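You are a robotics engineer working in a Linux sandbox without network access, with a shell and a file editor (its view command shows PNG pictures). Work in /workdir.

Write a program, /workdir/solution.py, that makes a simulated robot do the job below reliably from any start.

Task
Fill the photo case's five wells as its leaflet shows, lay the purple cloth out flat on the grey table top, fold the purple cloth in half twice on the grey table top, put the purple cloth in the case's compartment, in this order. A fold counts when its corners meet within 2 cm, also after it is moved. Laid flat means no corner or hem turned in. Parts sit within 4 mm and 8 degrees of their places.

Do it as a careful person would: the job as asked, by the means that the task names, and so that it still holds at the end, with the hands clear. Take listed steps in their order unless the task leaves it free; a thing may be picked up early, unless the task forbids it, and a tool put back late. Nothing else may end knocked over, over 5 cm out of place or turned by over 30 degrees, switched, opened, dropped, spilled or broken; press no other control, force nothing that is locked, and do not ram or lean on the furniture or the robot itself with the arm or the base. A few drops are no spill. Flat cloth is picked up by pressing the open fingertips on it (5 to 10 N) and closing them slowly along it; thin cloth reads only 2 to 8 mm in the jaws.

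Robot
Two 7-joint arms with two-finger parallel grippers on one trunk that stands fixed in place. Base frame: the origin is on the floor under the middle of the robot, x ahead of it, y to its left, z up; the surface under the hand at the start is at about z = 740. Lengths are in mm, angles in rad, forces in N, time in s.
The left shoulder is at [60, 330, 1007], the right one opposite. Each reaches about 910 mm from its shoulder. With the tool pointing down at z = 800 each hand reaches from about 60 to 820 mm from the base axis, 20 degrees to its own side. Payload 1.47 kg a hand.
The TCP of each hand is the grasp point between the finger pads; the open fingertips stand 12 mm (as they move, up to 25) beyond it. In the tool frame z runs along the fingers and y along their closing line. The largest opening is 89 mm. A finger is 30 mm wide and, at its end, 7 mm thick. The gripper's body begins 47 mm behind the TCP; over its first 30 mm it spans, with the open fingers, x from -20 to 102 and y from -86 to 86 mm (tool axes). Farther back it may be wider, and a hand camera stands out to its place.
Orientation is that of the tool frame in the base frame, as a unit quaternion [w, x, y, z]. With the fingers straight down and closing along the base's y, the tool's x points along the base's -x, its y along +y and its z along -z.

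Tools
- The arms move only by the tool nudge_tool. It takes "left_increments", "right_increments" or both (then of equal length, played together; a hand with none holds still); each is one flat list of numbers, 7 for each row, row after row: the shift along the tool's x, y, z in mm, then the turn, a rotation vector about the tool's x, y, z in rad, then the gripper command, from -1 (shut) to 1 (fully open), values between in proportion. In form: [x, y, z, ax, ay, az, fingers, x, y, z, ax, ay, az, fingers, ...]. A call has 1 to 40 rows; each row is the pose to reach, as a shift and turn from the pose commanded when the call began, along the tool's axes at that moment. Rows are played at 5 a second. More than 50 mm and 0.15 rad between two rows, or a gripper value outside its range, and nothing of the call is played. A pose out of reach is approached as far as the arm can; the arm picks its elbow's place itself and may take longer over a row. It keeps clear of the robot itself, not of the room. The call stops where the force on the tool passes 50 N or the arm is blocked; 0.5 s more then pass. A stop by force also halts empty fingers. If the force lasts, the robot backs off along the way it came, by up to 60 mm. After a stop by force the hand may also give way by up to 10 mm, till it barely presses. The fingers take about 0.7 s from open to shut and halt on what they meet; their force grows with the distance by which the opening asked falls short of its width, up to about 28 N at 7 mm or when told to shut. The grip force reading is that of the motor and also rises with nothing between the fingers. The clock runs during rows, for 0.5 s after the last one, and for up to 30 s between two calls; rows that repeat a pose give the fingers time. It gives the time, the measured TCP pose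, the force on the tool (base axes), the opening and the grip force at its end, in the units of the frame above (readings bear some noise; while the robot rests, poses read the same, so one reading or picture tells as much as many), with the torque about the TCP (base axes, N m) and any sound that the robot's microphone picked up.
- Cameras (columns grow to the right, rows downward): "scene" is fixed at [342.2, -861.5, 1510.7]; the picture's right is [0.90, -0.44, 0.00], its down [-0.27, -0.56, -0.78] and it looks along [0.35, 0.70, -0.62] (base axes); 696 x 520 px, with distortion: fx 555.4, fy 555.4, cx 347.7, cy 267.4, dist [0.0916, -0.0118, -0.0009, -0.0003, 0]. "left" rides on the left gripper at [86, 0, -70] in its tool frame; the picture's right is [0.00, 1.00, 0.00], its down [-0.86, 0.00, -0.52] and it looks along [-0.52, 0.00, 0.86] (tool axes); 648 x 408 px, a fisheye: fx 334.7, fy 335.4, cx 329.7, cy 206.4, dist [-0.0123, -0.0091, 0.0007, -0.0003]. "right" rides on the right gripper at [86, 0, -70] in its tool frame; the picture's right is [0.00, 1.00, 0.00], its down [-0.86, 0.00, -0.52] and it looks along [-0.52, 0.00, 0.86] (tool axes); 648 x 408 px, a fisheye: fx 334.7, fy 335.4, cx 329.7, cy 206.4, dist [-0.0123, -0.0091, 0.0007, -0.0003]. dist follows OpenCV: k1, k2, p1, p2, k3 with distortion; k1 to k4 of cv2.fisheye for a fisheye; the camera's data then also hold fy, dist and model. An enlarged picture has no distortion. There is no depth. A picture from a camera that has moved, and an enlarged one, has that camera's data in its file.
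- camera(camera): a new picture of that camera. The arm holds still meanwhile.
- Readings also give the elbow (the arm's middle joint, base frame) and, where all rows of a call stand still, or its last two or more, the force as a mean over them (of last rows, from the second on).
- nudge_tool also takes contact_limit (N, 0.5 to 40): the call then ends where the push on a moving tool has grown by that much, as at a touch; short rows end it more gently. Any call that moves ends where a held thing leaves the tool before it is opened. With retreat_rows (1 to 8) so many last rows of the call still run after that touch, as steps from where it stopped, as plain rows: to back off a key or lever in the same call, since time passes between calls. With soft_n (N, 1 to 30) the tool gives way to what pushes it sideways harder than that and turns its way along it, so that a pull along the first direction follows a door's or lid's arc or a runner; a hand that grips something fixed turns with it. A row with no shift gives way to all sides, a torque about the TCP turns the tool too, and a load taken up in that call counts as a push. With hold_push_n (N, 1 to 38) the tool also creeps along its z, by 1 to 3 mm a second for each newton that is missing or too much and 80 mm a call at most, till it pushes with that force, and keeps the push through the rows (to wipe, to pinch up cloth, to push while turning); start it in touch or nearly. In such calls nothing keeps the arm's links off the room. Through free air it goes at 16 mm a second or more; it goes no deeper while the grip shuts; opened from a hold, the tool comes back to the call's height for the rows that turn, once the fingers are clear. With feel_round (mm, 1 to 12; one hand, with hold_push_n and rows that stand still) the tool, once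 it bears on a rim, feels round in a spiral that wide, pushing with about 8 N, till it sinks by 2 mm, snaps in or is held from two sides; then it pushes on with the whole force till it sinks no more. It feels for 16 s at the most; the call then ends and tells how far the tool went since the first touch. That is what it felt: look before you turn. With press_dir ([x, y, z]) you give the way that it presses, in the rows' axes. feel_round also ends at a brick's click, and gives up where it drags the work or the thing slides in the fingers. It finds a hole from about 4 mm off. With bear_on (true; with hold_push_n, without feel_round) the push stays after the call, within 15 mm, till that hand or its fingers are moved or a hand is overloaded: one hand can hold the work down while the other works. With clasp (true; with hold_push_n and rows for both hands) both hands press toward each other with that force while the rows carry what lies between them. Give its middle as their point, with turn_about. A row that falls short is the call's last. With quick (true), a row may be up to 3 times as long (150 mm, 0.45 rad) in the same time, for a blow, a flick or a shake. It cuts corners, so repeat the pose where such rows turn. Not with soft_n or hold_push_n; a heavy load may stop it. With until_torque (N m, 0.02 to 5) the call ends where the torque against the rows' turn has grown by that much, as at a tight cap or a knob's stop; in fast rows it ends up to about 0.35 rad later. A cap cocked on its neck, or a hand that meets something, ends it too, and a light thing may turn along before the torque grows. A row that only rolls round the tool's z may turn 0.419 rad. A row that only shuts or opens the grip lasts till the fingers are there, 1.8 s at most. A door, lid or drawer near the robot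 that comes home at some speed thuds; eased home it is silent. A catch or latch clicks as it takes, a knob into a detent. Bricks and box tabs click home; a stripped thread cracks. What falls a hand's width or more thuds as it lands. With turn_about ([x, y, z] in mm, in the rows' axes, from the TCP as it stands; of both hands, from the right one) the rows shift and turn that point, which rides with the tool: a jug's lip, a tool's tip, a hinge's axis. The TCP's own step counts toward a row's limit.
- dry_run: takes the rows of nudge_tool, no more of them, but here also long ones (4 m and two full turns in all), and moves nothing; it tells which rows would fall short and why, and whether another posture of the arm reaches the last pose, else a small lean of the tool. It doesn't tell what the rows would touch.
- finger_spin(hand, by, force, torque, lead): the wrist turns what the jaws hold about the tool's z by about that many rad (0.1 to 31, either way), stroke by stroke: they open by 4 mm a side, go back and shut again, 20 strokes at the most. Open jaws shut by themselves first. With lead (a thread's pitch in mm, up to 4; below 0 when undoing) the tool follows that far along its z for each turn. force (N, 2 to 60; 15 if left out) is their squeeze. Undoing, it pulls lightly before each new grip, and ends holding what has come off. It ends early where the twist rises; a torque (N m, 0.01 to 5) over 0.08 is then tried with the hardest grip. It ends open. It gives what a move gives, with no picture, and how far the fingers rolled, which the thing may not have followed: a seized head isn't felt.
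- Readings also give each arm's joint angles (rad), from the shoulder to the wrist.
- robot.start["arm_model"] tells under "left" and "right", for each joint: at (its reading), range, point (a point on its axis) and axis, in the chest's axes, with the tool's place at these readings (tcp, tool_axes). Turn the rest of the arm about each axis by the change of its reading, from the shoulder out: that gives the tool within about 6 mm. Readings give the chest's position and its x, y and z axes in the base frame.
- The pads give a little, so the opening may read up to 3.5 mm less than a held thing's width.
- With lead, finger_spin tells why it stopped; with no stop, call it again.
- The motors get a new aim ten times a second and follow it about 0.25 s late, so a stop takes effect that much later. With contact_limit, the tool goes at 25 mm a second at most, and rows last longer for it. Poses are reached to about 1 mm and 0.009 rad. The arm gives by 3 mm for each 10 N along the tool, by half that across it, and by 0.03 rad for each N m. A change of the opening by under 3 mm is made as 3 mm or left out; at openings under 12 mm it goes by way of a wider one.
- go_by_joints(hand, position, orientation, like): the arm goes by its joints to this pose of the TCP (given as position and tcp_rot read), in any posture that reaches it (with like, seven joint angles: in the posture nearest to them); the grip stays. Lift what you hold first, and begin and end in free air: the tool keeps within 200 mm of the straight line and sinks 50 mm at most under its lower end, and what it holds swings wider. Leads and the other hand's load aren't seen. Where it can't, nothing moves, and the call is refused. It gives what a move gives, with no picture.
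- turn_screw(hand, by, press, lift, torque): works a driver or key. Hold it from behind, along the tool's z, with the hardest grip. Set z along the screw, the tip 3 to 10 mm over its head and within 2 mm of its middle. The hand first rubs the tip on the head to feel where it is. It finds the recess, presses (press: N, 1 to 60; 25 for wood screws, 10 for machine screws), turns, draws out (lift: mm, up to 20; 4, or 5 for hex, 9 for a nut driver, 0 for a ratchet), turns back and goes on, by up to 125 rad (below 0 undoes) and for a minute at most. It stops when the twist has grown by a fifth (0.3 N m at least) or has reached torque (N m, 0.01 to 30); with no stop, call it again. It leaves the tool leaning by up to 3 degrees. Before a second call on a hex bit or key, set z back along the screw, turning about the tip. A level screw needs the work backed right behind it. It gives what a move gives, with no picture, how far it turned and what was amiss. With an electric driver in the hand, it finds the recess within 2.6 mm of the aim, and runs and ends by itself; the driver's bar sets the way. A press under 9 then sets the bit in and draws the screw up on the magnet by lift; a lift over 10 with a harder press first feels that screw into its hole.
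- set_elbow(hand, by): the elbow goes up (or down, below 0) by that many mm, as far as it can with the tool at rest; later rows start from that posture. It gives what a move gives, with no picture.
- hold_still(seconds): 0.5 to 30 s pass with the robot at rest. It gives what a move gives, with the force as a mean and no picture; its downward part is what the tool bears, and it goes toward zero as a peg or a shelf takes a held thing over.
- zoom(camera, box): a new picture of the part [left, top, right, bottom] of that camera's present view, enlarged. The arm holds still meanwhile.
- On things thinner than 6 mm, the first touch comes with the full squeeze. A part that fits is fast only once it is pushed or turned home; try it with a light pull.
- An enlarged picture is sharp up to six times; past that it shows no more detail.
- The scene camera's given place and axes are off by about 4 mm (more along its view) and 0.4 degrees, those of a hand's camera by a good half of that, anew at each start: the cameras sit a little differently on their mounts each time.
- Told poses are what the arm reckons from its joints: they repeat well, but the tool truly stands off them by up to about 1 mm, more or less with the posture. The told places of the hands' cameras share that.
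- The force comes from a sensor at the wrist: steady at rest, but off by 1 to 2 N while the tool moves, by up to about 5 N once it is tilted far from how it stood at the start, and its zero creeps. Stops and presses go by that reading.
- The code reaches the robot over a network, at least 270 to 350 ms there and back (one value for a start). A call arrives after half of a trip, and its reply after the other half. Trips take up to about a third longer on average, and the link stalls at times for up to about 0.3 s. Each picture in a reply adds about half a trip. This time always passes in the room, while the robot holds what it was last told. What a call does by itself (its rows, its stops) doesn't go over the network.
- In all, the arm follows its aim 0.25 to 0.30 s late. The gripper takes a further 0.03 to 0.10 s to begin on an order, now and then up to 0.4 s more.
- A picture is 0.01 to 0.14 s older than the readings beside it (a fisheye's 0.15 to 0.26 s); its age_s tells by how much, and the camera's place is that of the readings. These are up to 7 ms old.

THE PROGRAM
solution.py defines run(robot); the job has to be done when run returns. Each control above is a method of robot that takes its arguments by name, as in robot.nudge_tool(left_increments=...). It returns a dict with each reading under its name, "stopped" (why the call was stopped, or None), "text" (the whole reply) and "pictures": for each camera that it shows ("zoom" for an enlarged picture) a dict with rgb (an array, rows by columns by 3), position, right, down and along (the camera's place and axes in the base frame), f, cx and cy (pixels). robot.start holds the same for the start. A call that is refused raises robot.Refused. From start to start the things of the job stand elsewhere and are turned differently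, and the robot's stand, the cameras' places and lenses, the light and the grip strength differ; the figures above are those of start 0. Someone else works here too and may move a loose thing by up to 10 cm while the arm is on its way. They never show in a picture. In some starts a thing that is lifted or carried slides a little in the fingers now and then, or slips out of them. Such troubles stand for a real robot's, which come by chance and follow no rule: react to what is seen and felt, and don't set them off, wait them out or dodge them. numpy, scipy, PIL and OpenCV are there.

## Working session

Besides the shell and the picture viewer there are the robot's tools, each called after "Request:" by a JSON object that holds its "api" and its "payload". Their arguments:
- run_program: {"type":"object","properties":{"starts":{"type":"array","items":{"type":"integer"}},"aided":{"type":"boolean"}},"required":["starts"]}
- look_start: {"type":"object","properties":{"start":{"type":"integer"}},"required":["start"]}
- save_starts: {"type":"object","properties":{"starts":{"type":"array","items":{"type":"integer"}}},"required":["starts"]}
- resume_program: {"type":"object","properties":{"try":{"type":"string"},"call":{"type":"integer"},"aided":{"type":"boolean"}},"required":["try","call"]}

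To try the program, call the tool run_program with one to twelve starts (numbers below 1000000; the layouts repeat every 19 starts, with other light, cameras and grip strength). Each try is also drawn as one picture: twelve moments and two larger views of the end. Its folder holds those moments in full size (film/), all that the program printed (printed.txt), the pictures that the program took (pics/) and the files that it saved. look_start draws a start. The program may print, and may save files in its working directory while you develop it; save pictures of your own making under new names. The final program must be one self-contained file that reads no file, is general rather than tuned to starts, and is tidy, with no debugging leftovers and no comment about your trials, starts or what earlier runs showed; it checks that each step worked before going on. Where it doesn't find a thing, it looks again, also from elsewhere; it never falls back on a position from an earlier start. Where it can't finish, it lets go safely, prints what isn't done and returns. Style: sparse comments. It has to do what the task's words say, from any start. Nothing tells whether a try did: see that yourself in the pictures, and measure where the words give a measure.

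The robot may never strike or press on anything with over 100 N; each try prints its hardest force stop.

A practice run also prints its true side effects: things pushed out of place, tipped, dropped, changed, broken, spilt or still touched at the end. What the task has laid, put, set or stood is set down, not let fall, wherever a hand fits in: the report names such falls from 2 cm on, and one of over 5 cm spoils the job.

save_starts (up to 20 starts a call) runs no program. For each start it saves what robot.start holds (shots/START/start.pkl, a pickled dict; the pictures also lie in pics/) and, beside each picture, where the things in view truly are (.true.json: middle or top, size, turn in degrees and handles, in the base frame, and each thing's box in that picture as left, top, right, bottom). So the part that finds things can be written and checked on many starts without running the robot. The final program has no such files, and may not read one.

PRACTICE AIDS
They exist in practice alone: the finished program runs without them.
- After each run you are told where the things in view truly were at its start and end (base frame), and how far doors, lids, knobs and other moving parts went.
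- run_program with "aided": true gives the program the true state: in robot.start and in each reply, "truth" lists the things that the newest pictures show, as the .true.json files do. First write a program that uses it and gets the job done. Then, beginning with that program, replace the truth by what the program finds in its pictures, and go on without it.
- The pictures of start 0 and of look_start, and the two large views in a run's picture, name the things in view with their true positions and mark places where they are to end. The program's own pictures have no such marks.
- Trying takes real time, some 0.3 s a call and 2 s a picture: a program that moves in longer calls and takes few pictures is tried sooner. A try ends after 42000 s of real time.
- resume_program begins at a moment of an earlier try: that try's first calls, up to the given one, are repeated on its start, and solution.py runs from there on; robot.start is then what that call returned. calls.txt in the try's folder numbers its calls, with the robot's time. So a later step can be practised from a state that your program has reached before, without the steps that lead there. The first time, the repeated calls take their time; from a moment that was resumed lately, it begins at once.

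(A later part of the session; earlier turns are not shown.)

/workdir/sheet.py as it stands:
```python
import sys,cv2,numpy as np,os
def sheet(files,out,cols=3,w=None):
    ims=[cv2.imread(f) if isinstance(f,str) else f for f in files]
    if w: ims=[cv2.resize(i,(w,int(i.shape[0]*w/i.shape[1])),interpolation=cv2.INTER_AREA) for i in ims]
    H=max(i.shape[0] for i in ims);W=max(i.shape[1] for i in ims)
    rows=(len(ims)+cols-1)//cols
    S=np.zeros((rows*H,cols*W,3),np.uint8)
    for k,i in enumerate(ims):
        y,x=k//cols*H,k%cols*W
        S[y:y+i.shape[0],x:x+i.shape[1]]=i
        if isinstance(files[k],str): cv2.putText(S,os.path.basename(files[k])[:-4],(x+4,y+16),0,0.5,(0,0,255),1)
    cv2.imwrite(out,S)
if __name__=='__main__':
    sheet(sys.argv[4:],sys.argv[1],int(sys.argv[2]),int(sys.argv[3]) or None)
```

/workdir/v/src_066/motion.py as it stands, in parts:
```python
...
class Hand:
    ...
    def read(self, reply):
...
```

```bash
cd /workdir && cat src/motion.py
```

```text
# ---------------------------------------------------------------- motion

UPPER_ARM, FOREARM, WRIST = (52.5, 293.0), (77.5, 342.5), (76.0, 246.0)
TOOL_BALLS = np.array([[0, 0, 5, 18], [0, 35, -55, 30], [0, -35, -55, 30], [0, 25, -120, 42], [0, -25, -120, 42], [-35, 0, -104, 22],
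                       [92, 0, -85, 24], [55, 0, -95, 22], [0, 0, -180, 55], [0, 0, -240, 55]], float)


class Posture:
    """An arm with its elbow straight up, for one pose of the tool or a stack of them."""

    def __init__(self, hand, position, rot):
        self.shoulder, self.position, self.rot = hand.shoulder, np.asarray(position, float), rot
        upper, fore, along = np.hypot(*UPPER_ARM), np.hypot(*FOREARM), rot[..., 2]
        back = self.position - WRIST[1] * along - hand.shoulder
        hinge = unit(np.cross(UP, back))
        for _ in range(6):
            self.wrist = back + WRIST[0] * unit(np.cross(hinge, along))
            out, length = unit(at(self.wrist, 0)), np.linalg.norm(self.wrist, axis=-1)
            slope = np.arccos(self.wrist[..., 2] / length)
            lift, drop = (np.arccos(np.clip((a * a + length ** 2 - b * b) / (2 * a * length), -1, 1))
                          for a, b in ((upper, fore), (fore, upper)))
            tilt = slope + drop + np.arctan2(*FOREARM)
            self.forearm = at(out * np.sin(tilt)[..., None], np.cos(tilt))
            before, hinge = hinge, unit(np.cross(self.forearm, along))
        self.elbow = upper * at(out * np.sin(slope - lift)[..., None], np.cos(slope - lift))
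        level, lean = np.cross(UP, out), slope - lift - np.arctan2(*UPPER_ARM)
        twist = np.arctan2(dot(np.cross(level, hinge), self.forearm), dot(level, hinge))
        bend = np.arccos(np.clip(dot(self.forearm, along), -1, 1))
        self.roll = np.arctan2(-dot(hinge, rot[..., 0]), -dot(hinge, rot[..., 1]))
        self.joints = np.stack([hand.sense * np.arctan2(out[..., 1], out[..., 0]), lean, 0 * lean, tilt - lean,
                                hand.sense * twist, bend, hand.sense * self.roll], -1)
        # Radians to spare before a joint's end or a singularity.
        self.ease = np.min([2.9 - np.abs(self.roll), bend - 0.2, 2.45 - bend, 1.9 - np.abs(twist),
                            tilt - lean - 0.75, 3.12 - tilt + lean, 100 * dot(before, hinge) - 99], axis=0)

    @cached_property
    def balls(self):
        """Rows of centre and radius that cover the arm: the gripper first, the upper arm last."""
        arm = [(self.wrist - reach * self.forearm, 60) for reach in range(0, 301, 60)]
        arm += [(self.elbow * share, 75) for share in (1, 0.66, 0.33, 0)]
        return np.vstack([np.c_[self.position + TOOL_BALLS[:, :3] @ self.rot.T, TOOL_BALLS[:, 3]],
                          [np.r_[self.shoulder + centre, radius] for centre, radius in arm]])


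def ball_gap(first, second):
    return float((np.linalg.norm(first[:, None, :3] - second[:, :3], axis=2) - first[:, 3:] - second[:, 3]).min())


class Hand:
    def __init__(self, side, start):
        self.side = side
        model = start["arm_model"][side]
        self.shoulder, self.sense = np.add(model["point"][0], start["chest position"]), np.sign(model["axis"][0][2])
        self.mount, self.cast = np.zeros(6), np.zeros(3)
        self.lens = start["pictures"][side]
        self.read(start)
        self.opening = self.width

    def read(self, reply):
        w, x, y, z = reply[self.side + "_tcp_rot"]
        self.rot = Rotation.from_quat([x, y, z, w]).as_matrix()
        self.pos = np.array(reply[self.side + "_position"], float)
        self.force = np.array(reply[self.side + "_ft_force"], float)
        self.width = float(reply[self.side + "_width"])
        self.elbow = np.array(reply[self.side + "_elbow"], float) - self.shoulder
        self.joints = np.array(reply[self.side + "_joint angles"], float)
        self.roll = self.sense * self.joints[6]

    def reaches(self, position, rot, spare=0.0):
        return Posture(self, position, rot).ease > spare

    def viewpoint(self):
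        """The camera as it stands now, for aiming; it holds no present picture."""
        axes = self.rot @ turn([0, 1, 0], -CAMERA_PITCH)
        return View(dict(self.lens, position=self.pos + self.rot @ CAMERA_IN_TOOL,
                         right=axes[:, 1], down=-axes[:, 0], along=axes[:, 2]))

    def view(self, picture):
        return View(picture, (self.pos, self.rot, self.width), self.mount, self.cast)

    def yaw(self):
        return bearing(self.rot[:, 1]) - 90

    def twist(self, pose=None):
        """The yaw of a pose or of the present one, counted from the arm's own bearing and kept off the wrist's stop."""
        position, rot, *_ = pose or (self.pos, self.rot)
        return np.clip((bearing(rot[:, 1]) - 90 - bearing(position - self.shoulder)) % 360, 60, 300)

    def fingertips(self):
        return self.pos + tip_length(20) * self.rot[:, 2]

    def rest(self, pose=None):
        return self.shoulder + [310, 100 * np.sign(self.shoulder[1]), 25], tool_axes(self.twist(pose)), None

    def vantage(self, target, distance, yaw, pitch=0, off=22):
        """A pose near that yaw in which the camera sees the target, `off` degrees from the fingers' line."""
        axis = at(left_of(self.shoulder - target), 0)
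        ways = product((0, 15, -15, 30, -30, 45), range(-180, 180, 20))
        for lean, swerve in sorted(ways, key=lambda way: 3 * abs(way[0]) + abs(way[1])):
            rot = turn(axis, lean) @ tool_axes(yaw + swerve, pitch)
            posture = Posture(self, target - rot @ (CAMERA_IN_TOOL + distance * turn([0, 1, 0], -off)[:, 2]), rot)
            if posture.ease > 0 and norm(posture.wrist[:2]) > 190:
                return posture.position, rot
        raise GiveUp(f"the {self.side} hand cannot get a view of {np.round(target)}")

    def turn_between(self, roll_now, rot_from, position, rot_to):
        """Split a turn into a swing of the tool's z and the roll that stays off the wrist's stop."""
        axis = np.cross(rot_from[:, 2], rot_to[:, 2])
        swing = unit(axis) * np.arctan2(norm(axis), rot_from[:, 2] @ rot_to[:, 2])
        swung = Rotation.from_rotvec(swing).as_matrix() @ rot_from
        roll = np.arctan2(rot_to[:, 0] @ swung[:, 1], rot_to[:, 0] @ swung[:, 0])
        if abs(roll) > 0.15:
            roll += 2 * np.pi * np.round((Posture(self, position, rot_to).roll - roll_now - roll) / (2 * np.pi))
        return swing, roll, roll_now + roll


class Robot:
    """Moves and pictures in the base frame."""

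    def __init__(self, api):
        self.api = api
        self.left, self.right = self.hands = Hand("left", api.start), Hand("right", api.start)

    def note(self, reply):
        self.left.read(reply)
        self.right.read(reply)
        return reply

    def play(self, tracks, **options):
        """Play rows of (position, axes, opening) per hand; False if a call was cut short."""
        count = len(next(iter(tracks.values())))
        first = last = 0
        while last < count:
            rows, last = {hand: [] for hand in tracks}, first
            while last < min(count, first + 40):
                steps = {hand: np.r_[hand.rot.T @ (track[last][0] - hand.pos),
                                     Rotation.from_matrix(hand.rot.T @ track[last][1]).as_rotvec(),
                                     np.clip(2 * track[last][2] / MAX_OPENING - 1, -1, 1)]
                         for hand, track in tracks.items()}
                if max(norm(step[3:6]) for step in steps.values()) > 2.9:
                    break
                for hand, step in steps.items():
                    rows[hand] += np.round(step, 5).tolist()
                last += 1
            reply = self.note(self.api.nudge_tool(**{hand.side + "_increments": rows[hand] for hand in rows}, **options))
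            aims = {hand: track[last - 1] for hand, track in tracks.items()}
            for hand, aim in aims.items():
                hand.opening = aim[2]
            if reply["stopped"] or any(norm(hand.pos - aim[0]) > 16 or norm(hand.rot - aim[1]) > 0.2 for hand, aim in aims.items()):
                return False
            first = last - 1
        return True

    def rows(self, paths, speed=240.0, spin=0.72):
        """Rows that take hands together through waypoints (position, axes, opening); None keeps a value."""
        tracks = {hand: [] for hand in paths}
        state = {hand: (hand.pos, hand.rot, hand.opening, hand.roll) for hand in paths}
        for index in range(len(next(iter(paths.values())))):
            legs, count = {}, 1
            for hand, path in paths.items():
                pos, rot, opening, wrist = state[hand]
                goal = [old if new is None else new for old, new in zip(state[hand], path[index])]
                shift = np.asarray(goal[0], float) - pos
                swing, roll, wrist = hand.turn_between(wrist, rot, pos + shift, goal[1])
                legs[hand] = (pos, shift, rot, swing, roll, opening, goal[2] - opening)
                state[hand] = (pos + shift, goal[1], goal[2], wrist)
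                count = max(count, int(np.ceil(5 * max(norm(shift) / speed, np.hypot(norm(swing), roll) / spin))))
            for hand, (pos, shift, rot, swing, roll, opening, spread) in legs.items():
                for s in np.arange(1, count + 1) / count:
                    axes = Rotation.from_rotvec(swing * s).as_matrix() @ rot @ turn(UP, np.degrees(roll * s))
                    tracks[hand].append((pos + shift * s, axes, opening + spread * s))
        return tracks

    def follow(self, paths, speed=240.0, settle=1, **options):
        return self.play({hand: track + track[-1:] * settle for hand, track in self.rows(paths, speed).items()}, **options)

    def rearrange(self, goals, again=True):
        """Take hands to their goals and an idle one to rest, in the order that keeps the arms apart."""
        def nearest(paths):
            balls = [[Posture(hand, *row[:2]).balls for row in track] for hand, track in self.rows(paths).items()]
            return round(min(30, *map(ball_gap, *balls)) / 3)

        stay, goals = (None, None, None), {hand: goals.get(hand) or hand.rest() for hand in self.hands}
        orders = [{hand: [goals[hand]] for hand in self.hands}]
        orders += [{first: [goals[first], stay], second: [stay, goals[second]]} for first, second in (self.hands, self.hands[::-1])]
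        orders += [{hand: [hand.rest(), hand.rest(goals[hand]), *path] for hand, path in order.items()} for order in orders]
        if self.follow(max(orders, key=nearest)):
            return True
        say("  REARRANGE FAILED")
        for hand in 2 * self.hands:
            if again and norm(hand.pos - hand.rest()[0]) > 20:
                self.move(hand, at(hand.pos, max(hand.pos[2], TABLE_Z + 180)))
                self.swing_to(hand, *hand.rest()[:2])
        return again and self.rearrange(goals, False)

    def move(self, hand, position=None, rot=None, opening=None, **options):
        return self.follow({hand: [(position, rot, opening)]}, **options)

    def travel(self, hand, position, rot, opening=None, floor=TABLE_Z + 130):
        """Go there by way of a height at which the hand clears what is on the table."""
        path = [(at(hand.pos, floor), None, None)] if hand.pos[2] < floor - 1 else []
        if position[2] < floor:
            path.append((at(position, floor), rot, opening))
        return self.follow({hand: path + [(position, rot, opening)]})

    def swing_to(self, hand, position, rot):
        """Go by the joints to that pose with the elbow up, if there is a way."""
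        x, y, z, w = Rotation.from_matrix(rot).as_quat()
        with suppress(self.api.Refused):
            self.note(self.api.go_by_joints(hand=hand.side, position=position.tolist(), orientation=[w, x, y, z],
                                            like=Posture(hand, position, rot).joints.tolist()))

    def untangle(self, hand):
        """In free air, bring an elbow that has drifted round back to the top."""
        upright = Posture(hand, hand.pos, hand.rot)
        with suppress(self.api.Refused):
            if norm(hand.elbow - upright.elbow) > 80:
                self.note(self.api.set_elbow(hand=hand.side, by=float(max(upright.elbow[2] - hand.elbow[2], 10))))
        if norm(hand.elbow - upright.elbow) > 110 or abs(hand.joints[2]) > 1.0:
            self.swing_to(hand, upright.position, upright.rot)

    def grip(self, hands, opening, rows=1, settle=1, **options):
        """Open or shut; of jaws held aslant the lower finger stays in its place."""
        tracks = {}
        for hand in hands:
            widths = np.interp(range(1, rows + settle + 1), (0, rows), (hand.opening, opening))
            tracks[hand] = [(hand.pos + upper_side(hand.rot) * (max(width, 4) - max(hand.opening, 4)) / 2, hand.rot, width)
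                            for width in widths]
        return self.play(tracks, **options)

    def look(self, hand, bare=False):
        """A wide picture; unless bare, the gripper is masked in it."""
        picture = self.api.camera(camera=hand.side)["pictures"][hand.side]
        return View(picture, cast=hand.cast) if bare else hand.view(picture)

    def zoom(self, hand, centre, radius):
        """An enlarged picture of the ball of that radius round `centre`."""
        aim = hand.viewpoint()
        pixels, size = aim.project(centre + radius * heading(np.arange(0, 360, 45)) @ aim.axes[:, :2].T), aim.size
        low = np.clip(pixels.min(0), 0, size - 40)
        box = np.r_[low, np.clip(pixels.max(0), low + 39, size - 1)]
        picture = self.api.zoom(camera=hand.side, box=np.round(box).tolist())["pictures"]["zoom"]
        return hand.view(picture)
```

```bash
cd /workdir && ./lx 066_start177 50 100 330 | cut -c1-330 | sed "s/'hardest press of base, trunk or arm so far: /HP/"
```

```text
[50] {right: 12,contact_limit: 3} t=83 R[386,-163,821] F[-0.1,0.2,-0.2] w27 q[1.4,-0.1,-1,2.6,-0.2,0.6,-0.4] !! ["stopped in row 3 (right hand): touch
  depth 27
[51] {right: 3} t=85 R[386,-164,862] F[0.3,0.3,-0.4] w27 q[1.4,-0.3,-0.9,2.6,-0.3,0.8,-0.3]
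[52] {right: 4} t=87 R[373,-172,867] F[-0.2,0.1,-0.6] w27 q[1.3,-0.3,-0.8,2.6,-0.3,0.8,-0.1]
[53] {right: 8} t=89 R[466,-260,1127] F[0,0.5,-0.4] w88 q[1,-0.5,-0.6,2.1,-0.4,1.3,0.5]
[54] set_elbow {hand: right,by: 1293639530959206} t=90 R[466,-260,1127] F[-0.1,-0.1,-0.4] w88 q[0.7,-0.5,-0.4,2.1,-0.3,1.3,0.4]
[55] camera {camera: right}
  spotted macro lens [([396,-163],50),([396,-430],34),([378,-231],46),([447,-188],34)]
  spotted ball head [([393,-434],34),([387,-172],28)]
  spotted putty pot [([505,-416],67)]
  spotted lens spray [([451,-426],60)]
[56] {right: 7} t=94 R[385,-166,905] F[0.1,0.1,-0.4] w88 q[0.8,-0.3,-0.4,2.5,-0.1,0.9,0.3]
[57] zoom {camera: right,box: [216,48,441,271]}
[58] {right: 10} t=97 R[395,-174,906] F[-0.3,0,-0.3] w88 q[1,-0.3,-0.6,2.5,-0.2,0.9,-0.9]
[59] zoom {camera: right,box: [216,47,442,271]}
  inspect macro lens [387,-160,776] 113 60 [387,-162,777]
  grasp [383,-163,793] 42 11 3.3 56
[60] {right: 20} t=103 R[387,-166,881] F[0.2,-0.1,-0.1] w65 q[0.6,-0.3,-0.2,2.7,-0,0.7,1.7]
[61] {right: 11} t=106 R[384,-163,826] F[0,0.3,-0.4] w55 q[0.5,-0.2,0,2.8,0.1,0.4,2.7]
[62] {right: 8,contact_limit: 5} t=108 R[383,-163,793] F[-0.3,-0.1,-0.4] w55 q[0.5,-0.1,0,2.8,0.2,0.2,2.7]
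[63] zoom {camera: right,box: [205,157,453,398]}
  at grip [-0.6,-1.1,1.1] 59
[64] {right: 5} t=111 R[383,-163,794] F[-0.2,-0.3,-0.1] w38 q[0.5,-0.1,0,2.8,0.2,0.2,2.7]
[65] {right: 3} t=112 R[383,-164,853] F[-0.2,-0.2,-1.3] w38 q[0.4,-0.3,0,2.8,0.1,0.5,2.8]
  stand at [545,-10,740] -200 102 -78
[66] {right: 24} t=119 R[528,-3.7,872] F[-0.7,0.1,-2.2] w38 q[-1.1,-1.3,2,2,-1,0.8,2.7]
[67] set_elbow {hand: right,by: 1274282708362676} t=120 R[527,-3.1,872] F[-0.6,0.1,-2.5] w38 q[-1.9,-0.8,3,2,-1.7,1.6,2.8]
[68] {right: 15,contact_limit: 8} t=124 R[528,-2.2,831] F[-0.7,0.2,-1.5] w38 q[-1.7,-1,2.7,1.9,-1.5,1.4,2.8] !! ['the right wrist leant on something,up to 39 N','hardest press of base,trunk or arm so far: 32 N','stops so far: 1','stopped in row 11 (right hand): the arm was blo
[69] zoom {camera: right,box: [206,156,453,397]}
  held [0.3,-0.3,1.6] 3 66
[70] {right: 3} t=125 R[528,-2.2,831] F[-0.6,0.2,-1.8] w38 q[-1.7,-1,2.7,1.9,-1.5,1.4,2.8] !! ['the right wrist leant on something,up to 39 N','hardest press of base,trunk or arm so far: 32 N','stops so far: 2','stopped in row 2 (right hand): the arm was bloc
[71] {right: 29,contact_limit: 2.5} t=127 R[530,-1.4,831] F[-0.5,0.1,-2] w38 q[-1.6,-1,2.6,1.9,-1.5,1.4,2.8] !! ['the right wrist leant on something,up to 58 N','hardest press of base,trunk or arm so far: 55 N','stops so far: 3','stopped in row 4 (right hand): the arm was bloc
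[72] {right: 5} t=129 R[529,-1.4,831] F[-0.8,0,-1.5] w49 q[-1.6,-1,2.6,1.9,-1.5,1.4,2.8] !! ['the right wrist leant on something,up to 5 N','hardest press of base,trunk or arm so far: 55 N','stops so far: 3']
[73] {right: 3} t=130 R[475,18,843] F[-0.4,0.3,-1.7] w49 q[-1.5,-1,2.6,1.9,-1.4,1.4,2.8] !! ['hardest press of base,trunk or arm so far: 55 N','stops so far: 3']
[74] {right: 3} t=131 R[473,19,964] F[-0.9,0.3,-1.3] w49 q[-1.4,-0.6,2.5,2.1,-1.5,1.4,2.6] !! ['hardest press of base,trunk or arm so far: 55 N','stops so far: 3']
[75] {right: 14} t=135 R[536,-5,874] F[-0.1,0.1,-0.5] w88 q[-2.1,-0.5,2.6,1.7,0.3,1,0.9] !! ['hardest press of base,trunk or arm so far: 55 N','stops so far: 3']
[76] zoom {camera: right,box: [219,51,443,274]}
[77] {right: 10} t=138 R[536,-17,873] F[0.1,0,-0.3] w88 q[-2.1,-0.5,2.6,1.8,0.3,1,-0.4] !! ['hardest press of base,trunk or arm so far: 55 N','stops so far: 3']
[78] zoom {camera: right,box: [217,48,443,271]}
  inspect macro lens [537,-15,758] 4 47 [547,-7,834]
[79] {right: 9} t=142 R[465,-257,1129] F[-0.3,0.3,-0.3] w88 q[-2.2,0.5,2.6,2.1,-0.4,1.3,0.5] !! ['hardest press of base,trunk or arm so far: 55 N','stops so far: 3']
[80] set_elbow {hand: right,by: 1171037305051834} t=143 R[465,-257,1129] F[-0.3,0.4,-0.2] w88 q[-2.4,0.5,2.8,2.1,-0.3,1.3,0.4] !! ['hardest press of base,trunk or arm so far: 55 N','stops so far: 3']
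[81] go_by_joints {hand: right,position: [465,-257,1129],orientation: [np.float64(0.001000246591180836),np.float64(0.9912443718602085),np.float64(-0.001000246591180836),np.float64(0.13203255003587036)],like: [0.2072006462229472,-0.42238513118385607,-0,2.0677389866278846,-0.05933926300836051,1.2378055181173118,0.22133146787550376
[82] camera {camera: right}
  spotted macro lens [([392,-165],51),([398,-428],32),([376,-232],40),([437,-185],32)]
  spotted ball head [([404,-421],36)]
  spotted putty pot [([506,-418],67)]
  spotted lens spray [([449,-428],59)]
[83] {right: 7} t=150 R[381,-168,905] F[0,-0.2,-0.4] w88 q[0.3,-0.3,0.1,2.5,0,0.9,0.1] !! ['hardest press of base,trunk or arm so far: 55 N','stops so far: 3']
[84] zoom {camera: right,box: [216,49,442,272]}
[85] {right: 10} t=154 R[391,-176,905] F[0,-0.1,-0.3] w88 q[0.5,-0.3,-0,2.5,-0,0.9,-1.1] !! ['hardest press of base,trunk or arm so far: 55 N','stops so far: 3']
[86] zoom {camera: right,box: [216,47,442,271]}
  inspect macro lens [384,-164,757] 12 41 [547,-7,834]
[87] {right: 7} t=157 R[389,-436,890] F[-0.1,0.3,-0.5] w88 q[0.1,-0.3,-0.4,2.6,-0.2,0.9,-1] !! ['hardest press of base,trunk or arm so far: 55 N','stops so far: 3']
[88] zoom {camera: right,box: [217,46,443,269]}
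[89] {right: 10} t=160 R[388,-422,889] F[-0.3,0,-0.4] w88 q[-0.1,-0.3,-0.2,2.6,-0.1,0.9,0.2] !! ['hardest press of base,trunk or arm so far: 55 N','stops so far: 3']
[90] zoom {camera: right,box: [218,47,444,270]}
  inspect macro lens [398,-445,770] 110 19 [547,-7,834]
[91] {right: 10} t=163 R[448,-314,1127] F[0,0.3,-0.5] w88 q[-0.2,-0.3,0.4,1.9,-0.2,1.6,1.7] !! ['hardest press of base,trunk or arm so far: 55 N','stops so far: 3']
[92] camera {camera: right}
  spotted macro lens [([537,-20],59),([372,-238],40),([439,-199],31),([387,-172],50)]
  spotted ball head [([401,-429],21)]
  spotted putty pot [([505,-418],73)]
  spotted lens spray [([451,-428],57)]
[93] {right: 10} t=167 R[533,-10,879] F[-0.3,0.5,-0.2] w88 q[0.1,0.5,0.6,1.7,-0.3,1,1.8] !! ['hardest press of base,trunk or arm so far: 55 N','stops so far: 3']
[94] zoom {camera: right,box: [218,50,444,274]}
[95] {right: 10} t=171 R[526,-22,881] F[-0.1,0.2,-0.4] w88 q[-0.1,0.5,0.7,1.8,-0.4,1,0.6] !! ['hardest press of base,trunk or arm so far: 55 N','stops so far: 3']
[96] zoom {camera: right,box: [216,48,442,270]}
  inspect macro lens [536,-15,758] 3.1 54 [547,-7,834]
  grasp [536,-15,780] -180 0 29 56
[97] {right: 5} t=174 R[536,-14,813] F[-0.2,0.5,-0.4] w56 q[0,0.6,0.7,1.8,-0.5,0.9,0.9] !! ['hardest press of base,trunk or arm so far: 55 N','stops so far: 3']
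[98] {right: 8,contact_limit: 5} t=176 R[537,-14,780] F[-0.1,0.2,-0.2] w56 q[0.1,0.7,0.6,1.8,-0.5,0.8,0.9] !! ['hardest press of base,trunk or arm so far: 55 N','stops so far: 3']
[99] zoom {camera: right,box: [208,147,453,387]}
  at grip [-0.2,-0.5,-0.7] 45
[100] {right: 5} t=179 R[537,-14,781] F[-0.2,0.1,-0.2] w37 q[0.1,0.7,0.6,1.8,-0.5,0.8,0.9] !! ['hardest press of base,trunk or arm so far: 55 N','stops so far: 3']
```

View /workdir/runs/066_start177/film.png

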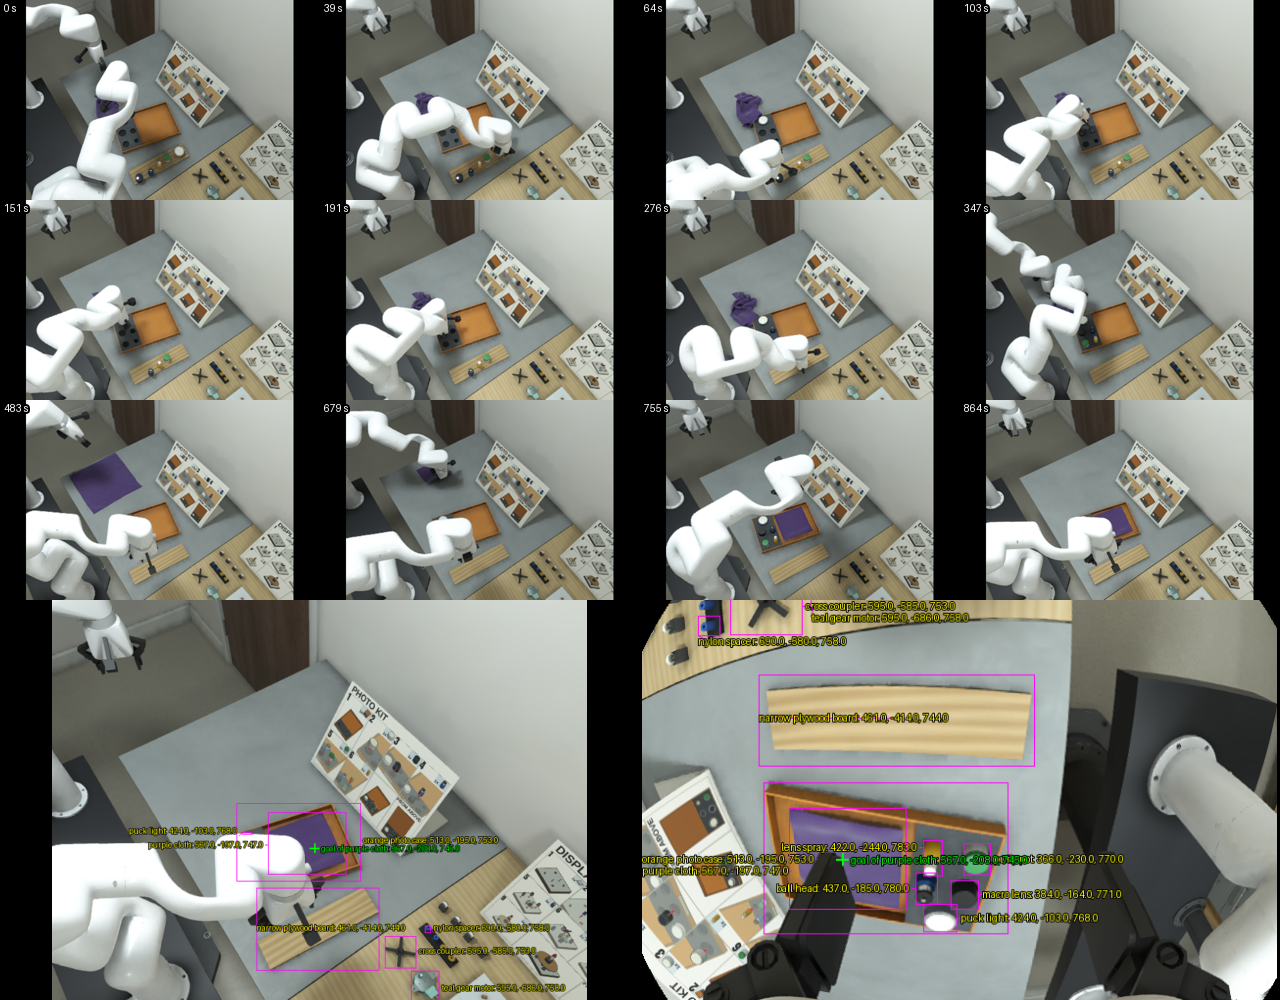

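```bash
cd /workdir && cat > v/slips.py <<'EOF'
import glob,re,sys
for d in sorted(glob.glob('runs/0[1-9]*')):
    try: T=open(d+'/log.txt').read().split('\n')
    except: continue
    if not any('  grasp' in l for l in T): continue
    out=[];name=''
    for i,l in enumerate(T):
        if l.startswith('PHASE lay'): break
        if l.startswith('  inspect'): name=l.split()[1]
        if l.startswith('  grasp'): p=l.split(']')[1].split(); out.append(f'{name[:4]}{float(p[1]):.0f}')
        if 'left the tool' in l and out: out[-1]+='!OUT'
        if l.startswith('  held') and out:
            v=eval(l[7:l.index(']')+1]); a=float(l.split(']')[1].split()[0])
            if max(map(abs,v))>3 or a>5: out[-1]+=f'!slid{max(map(abs,v)):.0f}/{a:.0f}'
        if l.startswith('  stand') and out: out[-1]+='^'
    if int(d[5:8])>=41: print(d[5:],' '.join(out), [l for l in T if l.startswith('STOPPED') and 'CAP' not in l and 'cloth' not in l])
EOF
python3 v/slips.py; ./lx 066_start177 40 50 250
```

```text
041_start57 puck0 macr0 ball0 putt0 putt0 lens0 []
041_start58 puck0 macr0!OUT ['STOPPED the macro lens was not found']
041_start59 puck0 macr0 ball0 ball0 putt0 lens11^ lens0 ['STOPPED the right hand cannot get a view of [769. 361. 765.]']
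041_start60 puck0!OUT puck0 macr15 ball15 putt22^ putt0!OUT putt0 lens0 ['STOPPED the case was not found']
041_start61 puck0 macr15 ball0 putt0 lens22 lens22 lens22 lens22 lens22 lens22 ['STOPPED the lens spray could not be put in its well']
041_start62 puck0!OUT ['STOPPED the right hand cannot get a view of [1012. -254.  765.]']
041_start63 puck0 macr0 ball0 ball0 putt0 lens0 ball0 ball0 putt0 ['STOPPED the case was not found']
041_start65 puck0 macr0!slid1/6 ball11^ ball0 putt0 lens22^ lens0 []
041_start66 puck0 macr0 ['STOPPED the macro lens was not found']
041_start67 puck0 macr0 ball0 putt0 putt0 puck0 macr33!slid10/35 ball0 putt0!slid2/6 lens0 []
041_start68 puck0 macr0!slid1/5 ball0 putt0 putt0 lens22^ lens0 puck0 ball0 ball0 ball0 putt0!slid2/7 ['STOPPED the parts do not stay in their wells']
047_start69 puck0 macr0 ball0 ball0 ball0^ ball22^ ball0 putt0 lens0 []
047_start70 puck0 macr15 macr44 macr44 macr44 macr44 macr33 macr0!slid6/0!slid10/1 ball0 putt0 lens11^ lens0 []
047_start71 puck0 macr15!slid6/1 ball0 putt0 putt0 lens0 []
047_start72 puck0 macr15 ['STOPPED the macro lens was not found']
047_start73 puck0 macr0 ball0 putt0 lens0 []
047_start74 puck0 macr0!slid5/4 ball0 putt22^ putt0 lens0 []
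047_start75 puck0 macr0 ball0 putt0 lens0 []
047_start77 puck0 macr0 ball0!slid5/0 putt0 lens0 []
047_start80 puck0 macr15 ball0 putt0 lens22 lens33^ lens0 []
047_start81 puck0 macr15 ball0 putt0 lens0!slid4/4 []
047_start83 puck0 macr15 ball0 putt0 lens0!slid22/4 lens0 []
047_start85 puck0 macr0 ball0 putt0 lens22 lens22 lens22 lens22^ lens0 []
053_start100 puck0!OUT puck0 macr15 macr0 ball0 putt0 lens0 []
053_start102 puck0 macr15!slid3/5 ball0 putt0 lens0!slid3/4 []
053_start86 puck0 macr0!slid1/6 ball0 putt0 lens0 []
053_start87 puck0 macr0 ball0 putt0 lens11^!slid3/5 lens22^ lens0 []
053_start88 puck0 macr0 ball0^ ball33^ ball0 putt0 lens0!slid5/5 []
053_start89 puck0 macr15 ball0 putt0 lens11^ lens0 []
053_start90 puck0!OUT puck0 macr15 ball0 putt0 lens0!slid3/2 []
053_start91 puck0 macr15 ball0 putt0 lens0!slid12/10!slid8/8 ['STOPPED the case was not found']
053_start92 puck0 macr0 ball0 putt0 putt0 lens0 []
053_start93 puck0 macr0 ball0 putt22^ putt0 lens0!slid6/7 ['STOPPED the case was not found']
053_start95 puck0 macr0!slid2/5 ball0 putt0 lens0!slid3/1 []
053_start98 puck0 macr15 ball15 putt22^ putt0 lens0 []
066_start176 puck0 macr15!OUT macr0 macr0 macr0 ['STOPPED the macro lens was not found']
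066_start177 puck0 macr0!OUT macr11^ macr0 ball0 putt0 lens0!slid14/1!slid13/1 ['STOPPED the macro lens was not found']
066_start178 puck0 macr15 ball0 putt0 lens0 []
066_start179 puck0 macr0 ball11^ ball0 putt0 lens22^!slid3/7 lens0 []
066_start180 puck0 macr0 ball0 putt0 lens22 lens22 lens22 lens22^ lens0 []
066_start181 puck0 macr0!OUT macr0 ball0 putt0 lens0 []
066_start182 puck0 macr0 ball0 putt0 lens22^ lens0!slid5/5 []
066_start183 puck0 macr0!slid2/6 ball0^ ball33^!slid7/11 ball33^ ball0 putt0 lens0 []
066_start184 puck0 macr15 ball0 putt0 lens11^ lens0 []
066_start185 puck0!OUT puck0!slid6/0 macr15 ball0 putt15 lens0!slid4/5 []
066_start186 puck0 macr15 ball0 putt0 lens0 []
066_start187 puck0 macr0!slid1/6 ball0 putt0 lens0 []
[40] zoom {camera: right,box: [218,49,443,272]}
  inspect macro lens [331,-425,767] 0.5 86 [331,-426,768]
  grasp [331,-425,790] -135 0 10 56
[41] {right: 6} t=70 R[330,-425,822] F[-0.1,0.6,-0.5] w56 q[0.7,-0.7,-1.1,2.8,-0.9,0.9,-0.5]
[42] {right: 8,contact_limit: 5} t=72 R[331,-425,790] F[0,0.2,0.1] w56 q[0.8,-0.6,-1.3,2.8,-0.9,0.7,-0.5]
[43] zoom {camera: right,box: [208,147,451,386]}
  at grip [0.7,-0,0.3] 84
[44] {right: 5} t=75 R[331,-425,790] F[0.1,0.1,0.5] w37 q[0.8,-0.6,-1.3,2.8,-0.9,0.7,-0.5]
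[45] {right: 4} t=77 R[331,-425,868] F[-0.1,0.1,-0.8] w37 q[0.6,-0.8,-1,2.8,-0.8,1.1,-0.5]
[46] {right: 7} t=79 R[376,-174,867] F[-0.2,0,-0.5] w37 q[1.3,-0.4,-0.9,2.6,-0.4,0.8,-0.3]
[47] zoom {camera: right,box: [208,147,451,385]}
  held [-0.2,0.2,-0] 0.5 88
[48] zoom {camera: right,box: [264,92,397,223]}
  well [-0.1,-0.1]
[49] {right: 4} t=82 R[387,-163,822] F[-0.3,-0.7,1.6] w27 q[1.4,-0.1,-1,2.6,-0.2,0.6,-0.4] !! ['stopped in row 4 (right hand): the held thing left the tool; the commanded pose is now the measured one']
[50] {right: 12,contact_limit: 3} t=83 R[386,-163,821] F[-0.1,0.2,-0.2] w27 q[1.4,-0.1,-1,2.6,-0.2,0.6,-0.4] !! ["stopped in row 3 (right hand): touch
  depth 27
```

```bash
cd /workdir && cat show.py; python3 show.py 3 520 66_176:49 66_176:59 66_177:55 66_177:57 66_177:94 66_177:347; ./lx 066_start176 84 96 200; ./lx 066_start176 132 146 200
```

```text
"""show.py cols width RUN_start:n ..."""
import sys,pickle,cv2,numpy as np
from sheet import sheet
ims=[]
for a in sys.argv[3:]:
    r,n=a.split(':'); r,s=r.split('_'); q=pickle.load(open(f'runs/{int(r):03d}_start{s}/pk/{int(n):03d}.pkl','rb'))
    im=cv2.imdecode(q['rgb'],1)[:,:,::-1].copy(); cv2.putText(im,a,(5,24),0,.8,(0,0,255),2); ims.append(im)
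sheet(ims,'v/a.png',int(sys.argv[1]),int(sys.argv[2]))
[84] {right: 18} t=157 R[292,-306,818] F[-0.2,0.1,0.1] w56 q[0,-0.6,0.1,3,0.1,0.7,-2.3]
[85] {right: 8,contact_limit: 5} t=159 R[292,-306,787] F[-0.6,-0.1,1.7] w56 q[0.1,-0.4,0.1,3.1,0.1,0.5,-2.3] !! ["stopped in row 8 (right hand): touch
[86] {right: 1} t=160 R[292,-306,788] F[0,0.5,0.1] w56 q[0.1,-0.5,0.1,3.1,0.1,0.5,-2.3]
[87] zoom {camera: right,box: [212,147,447,378]}
  at grip [-1.5,0.2,-2] 81
[88] {right: 5} t=164 R[293,-306,790] F[-0.1,1.5,5] w32 q[0.1,-0.5,0.1,3.1,0.1,0.5,-2.3]
[89] {right: 2} t=166 R[293,-306,791] F[-0.1,0.3,-0.1] w56 q[0.1,-0.5,0.1,3.1,0.1,0.5,-2.3]
[90] {right: 4} t=168 R[293,-306,858] F[0.2,0.1,0.2] w56 q[0.1,-0.7,0,3,0,0.9,-2.3]
[91] {right: 19} t=172 R[418,-210,1127] F[-0.2,-0.1,-0.2] w88 q[-0.6,-0.7,0.6,2.1,0.4,1.4,-0.1]
[92] set_elbow {hand: right,by: 3044551155300258} t=174 R[418,-210,1127] F[0.1,-0.1,-0.1] w88 q[-0,-0.6,0.3,2.1,0.1,1.3,0.2]
[93] camera {camera: right}
  spotted macro lens [([354,-344],49),([483,-232],52),([410,-238],66),([410,-186],39)]
  spotted ball head [([352,-348],55),([461,-350],15)]
  spotted putty pot [([452,-371],63)]
  spotted lens spray [([395,-375],57)]
[94] {right: 7} t=178 R[343,-339,888] F[-0.1,0.2,0] w88 q[-0.2,-0.6,0.2,2.8,0.1,0.9,0.2]
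[95] zoom {camera: right,box: [217,46,444,269]}
[96] {right: 10} t=181 R[346,-352,889] F[-0.3,-0.1,0.2] w88 q[0,-0.6,-0.1,2.8,-0.1,0.9,-0.9]
[132] {right: 5} t=247 R[292,-304,790] F[-0.1,0.7,5.3] w32 q[0.3,-0.5,-0.2,3.1,-0.2,0.5,-2.1]
[133] {right: 2} t=249 R[291,-304,791] F[0,-0.1,-0.1] w56 q[0.3,-0.5,-0.2,3.1,-0.2,0.6,-2.1]
[134] {right: 4} t=251 R[291,-304,858] F[-0.1,0,0] w56 q[0.3,-0.7,-0.2,3,-0.2,0.9,-2.1]
[135] {right: 19} t=255 R[417,-209,1128] F[0.1,0.1,0] w88 q[-0.3,-0.6,0.5,2.1,0.2,1.3,0.1]
[136] set_elbow {hand: right,by: 1367809668332882} t=257 R[417,-209,1128] F[0.1,-0.2,0.1] w88 q[-0,-0.6,0.3,2.1,0.1,1.3,0.2]
[137] camera {camera: right}
  spotted macro lens [([300,-310],54),([354,-344],46),([410,-238],55),([408,-182],43)]
  spotted ball head [([352,-348],58),([459,-364],17)]
  spotted putty pot [([452,-371],63)]
  spotted lens spray [([395,-375],58)]
[138] {right: 8} t=260 R[319,-305,873] F[0.1,0.2,0.4] w88 q[-0.1,-0.4,0.2,2.7,0.1,1.1,0.3]
[139] zoom {camera: right,box: [216,47,442,270]}
[140] {right: 10} t=264 R[323,-317,872] F[-0.5,-0.1,0.7] w88 q[0,-0.4,0,2.7,0,1.1,-0.9]
[141] zoom {camera: right,box: [217,47,443,270]}
  inspect macro lens [293,-305,758] 88 77 [293,-305,759]
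  grasp [291,-303,773] -45 0 -6.3 47
[142] {right: 13} t=269 R[291,-303,806] F[0.2,-0.1,0.2] w47 q[0.3,-0.6,-0.2,3.1,-0.2,0.6,-2.1]
[143] {right: 8,contact_limit: 5} t=271 R[292,-302,788] F[-1,-0.4,2.8] w47 q[0.3,-0.5,-0.3,3.1,-0.2,0.5,-2.1] !! ["stopped in row 6 (right hand): touch
[144] {right: 4} t=272 R[291,-303,859] F[-0.2,0,0] w47 q[0.3,-0.8,-0.2,3,-0.2,0.9,-2.1]
[145] {right: 19} t=277 R[418,-211,1128] F[0,0,0] w88 q[-0.2,-0.6,0.4,2.1,0.2,1.3,0.1]
[146] set_elbow {hand: right,by: 10} t=279 R[418,-211,1128] F[-0.1,0.2,-0.1] w88 q[-0,-0.6,0.3,2.1,0.1,1.3,0.2]
```

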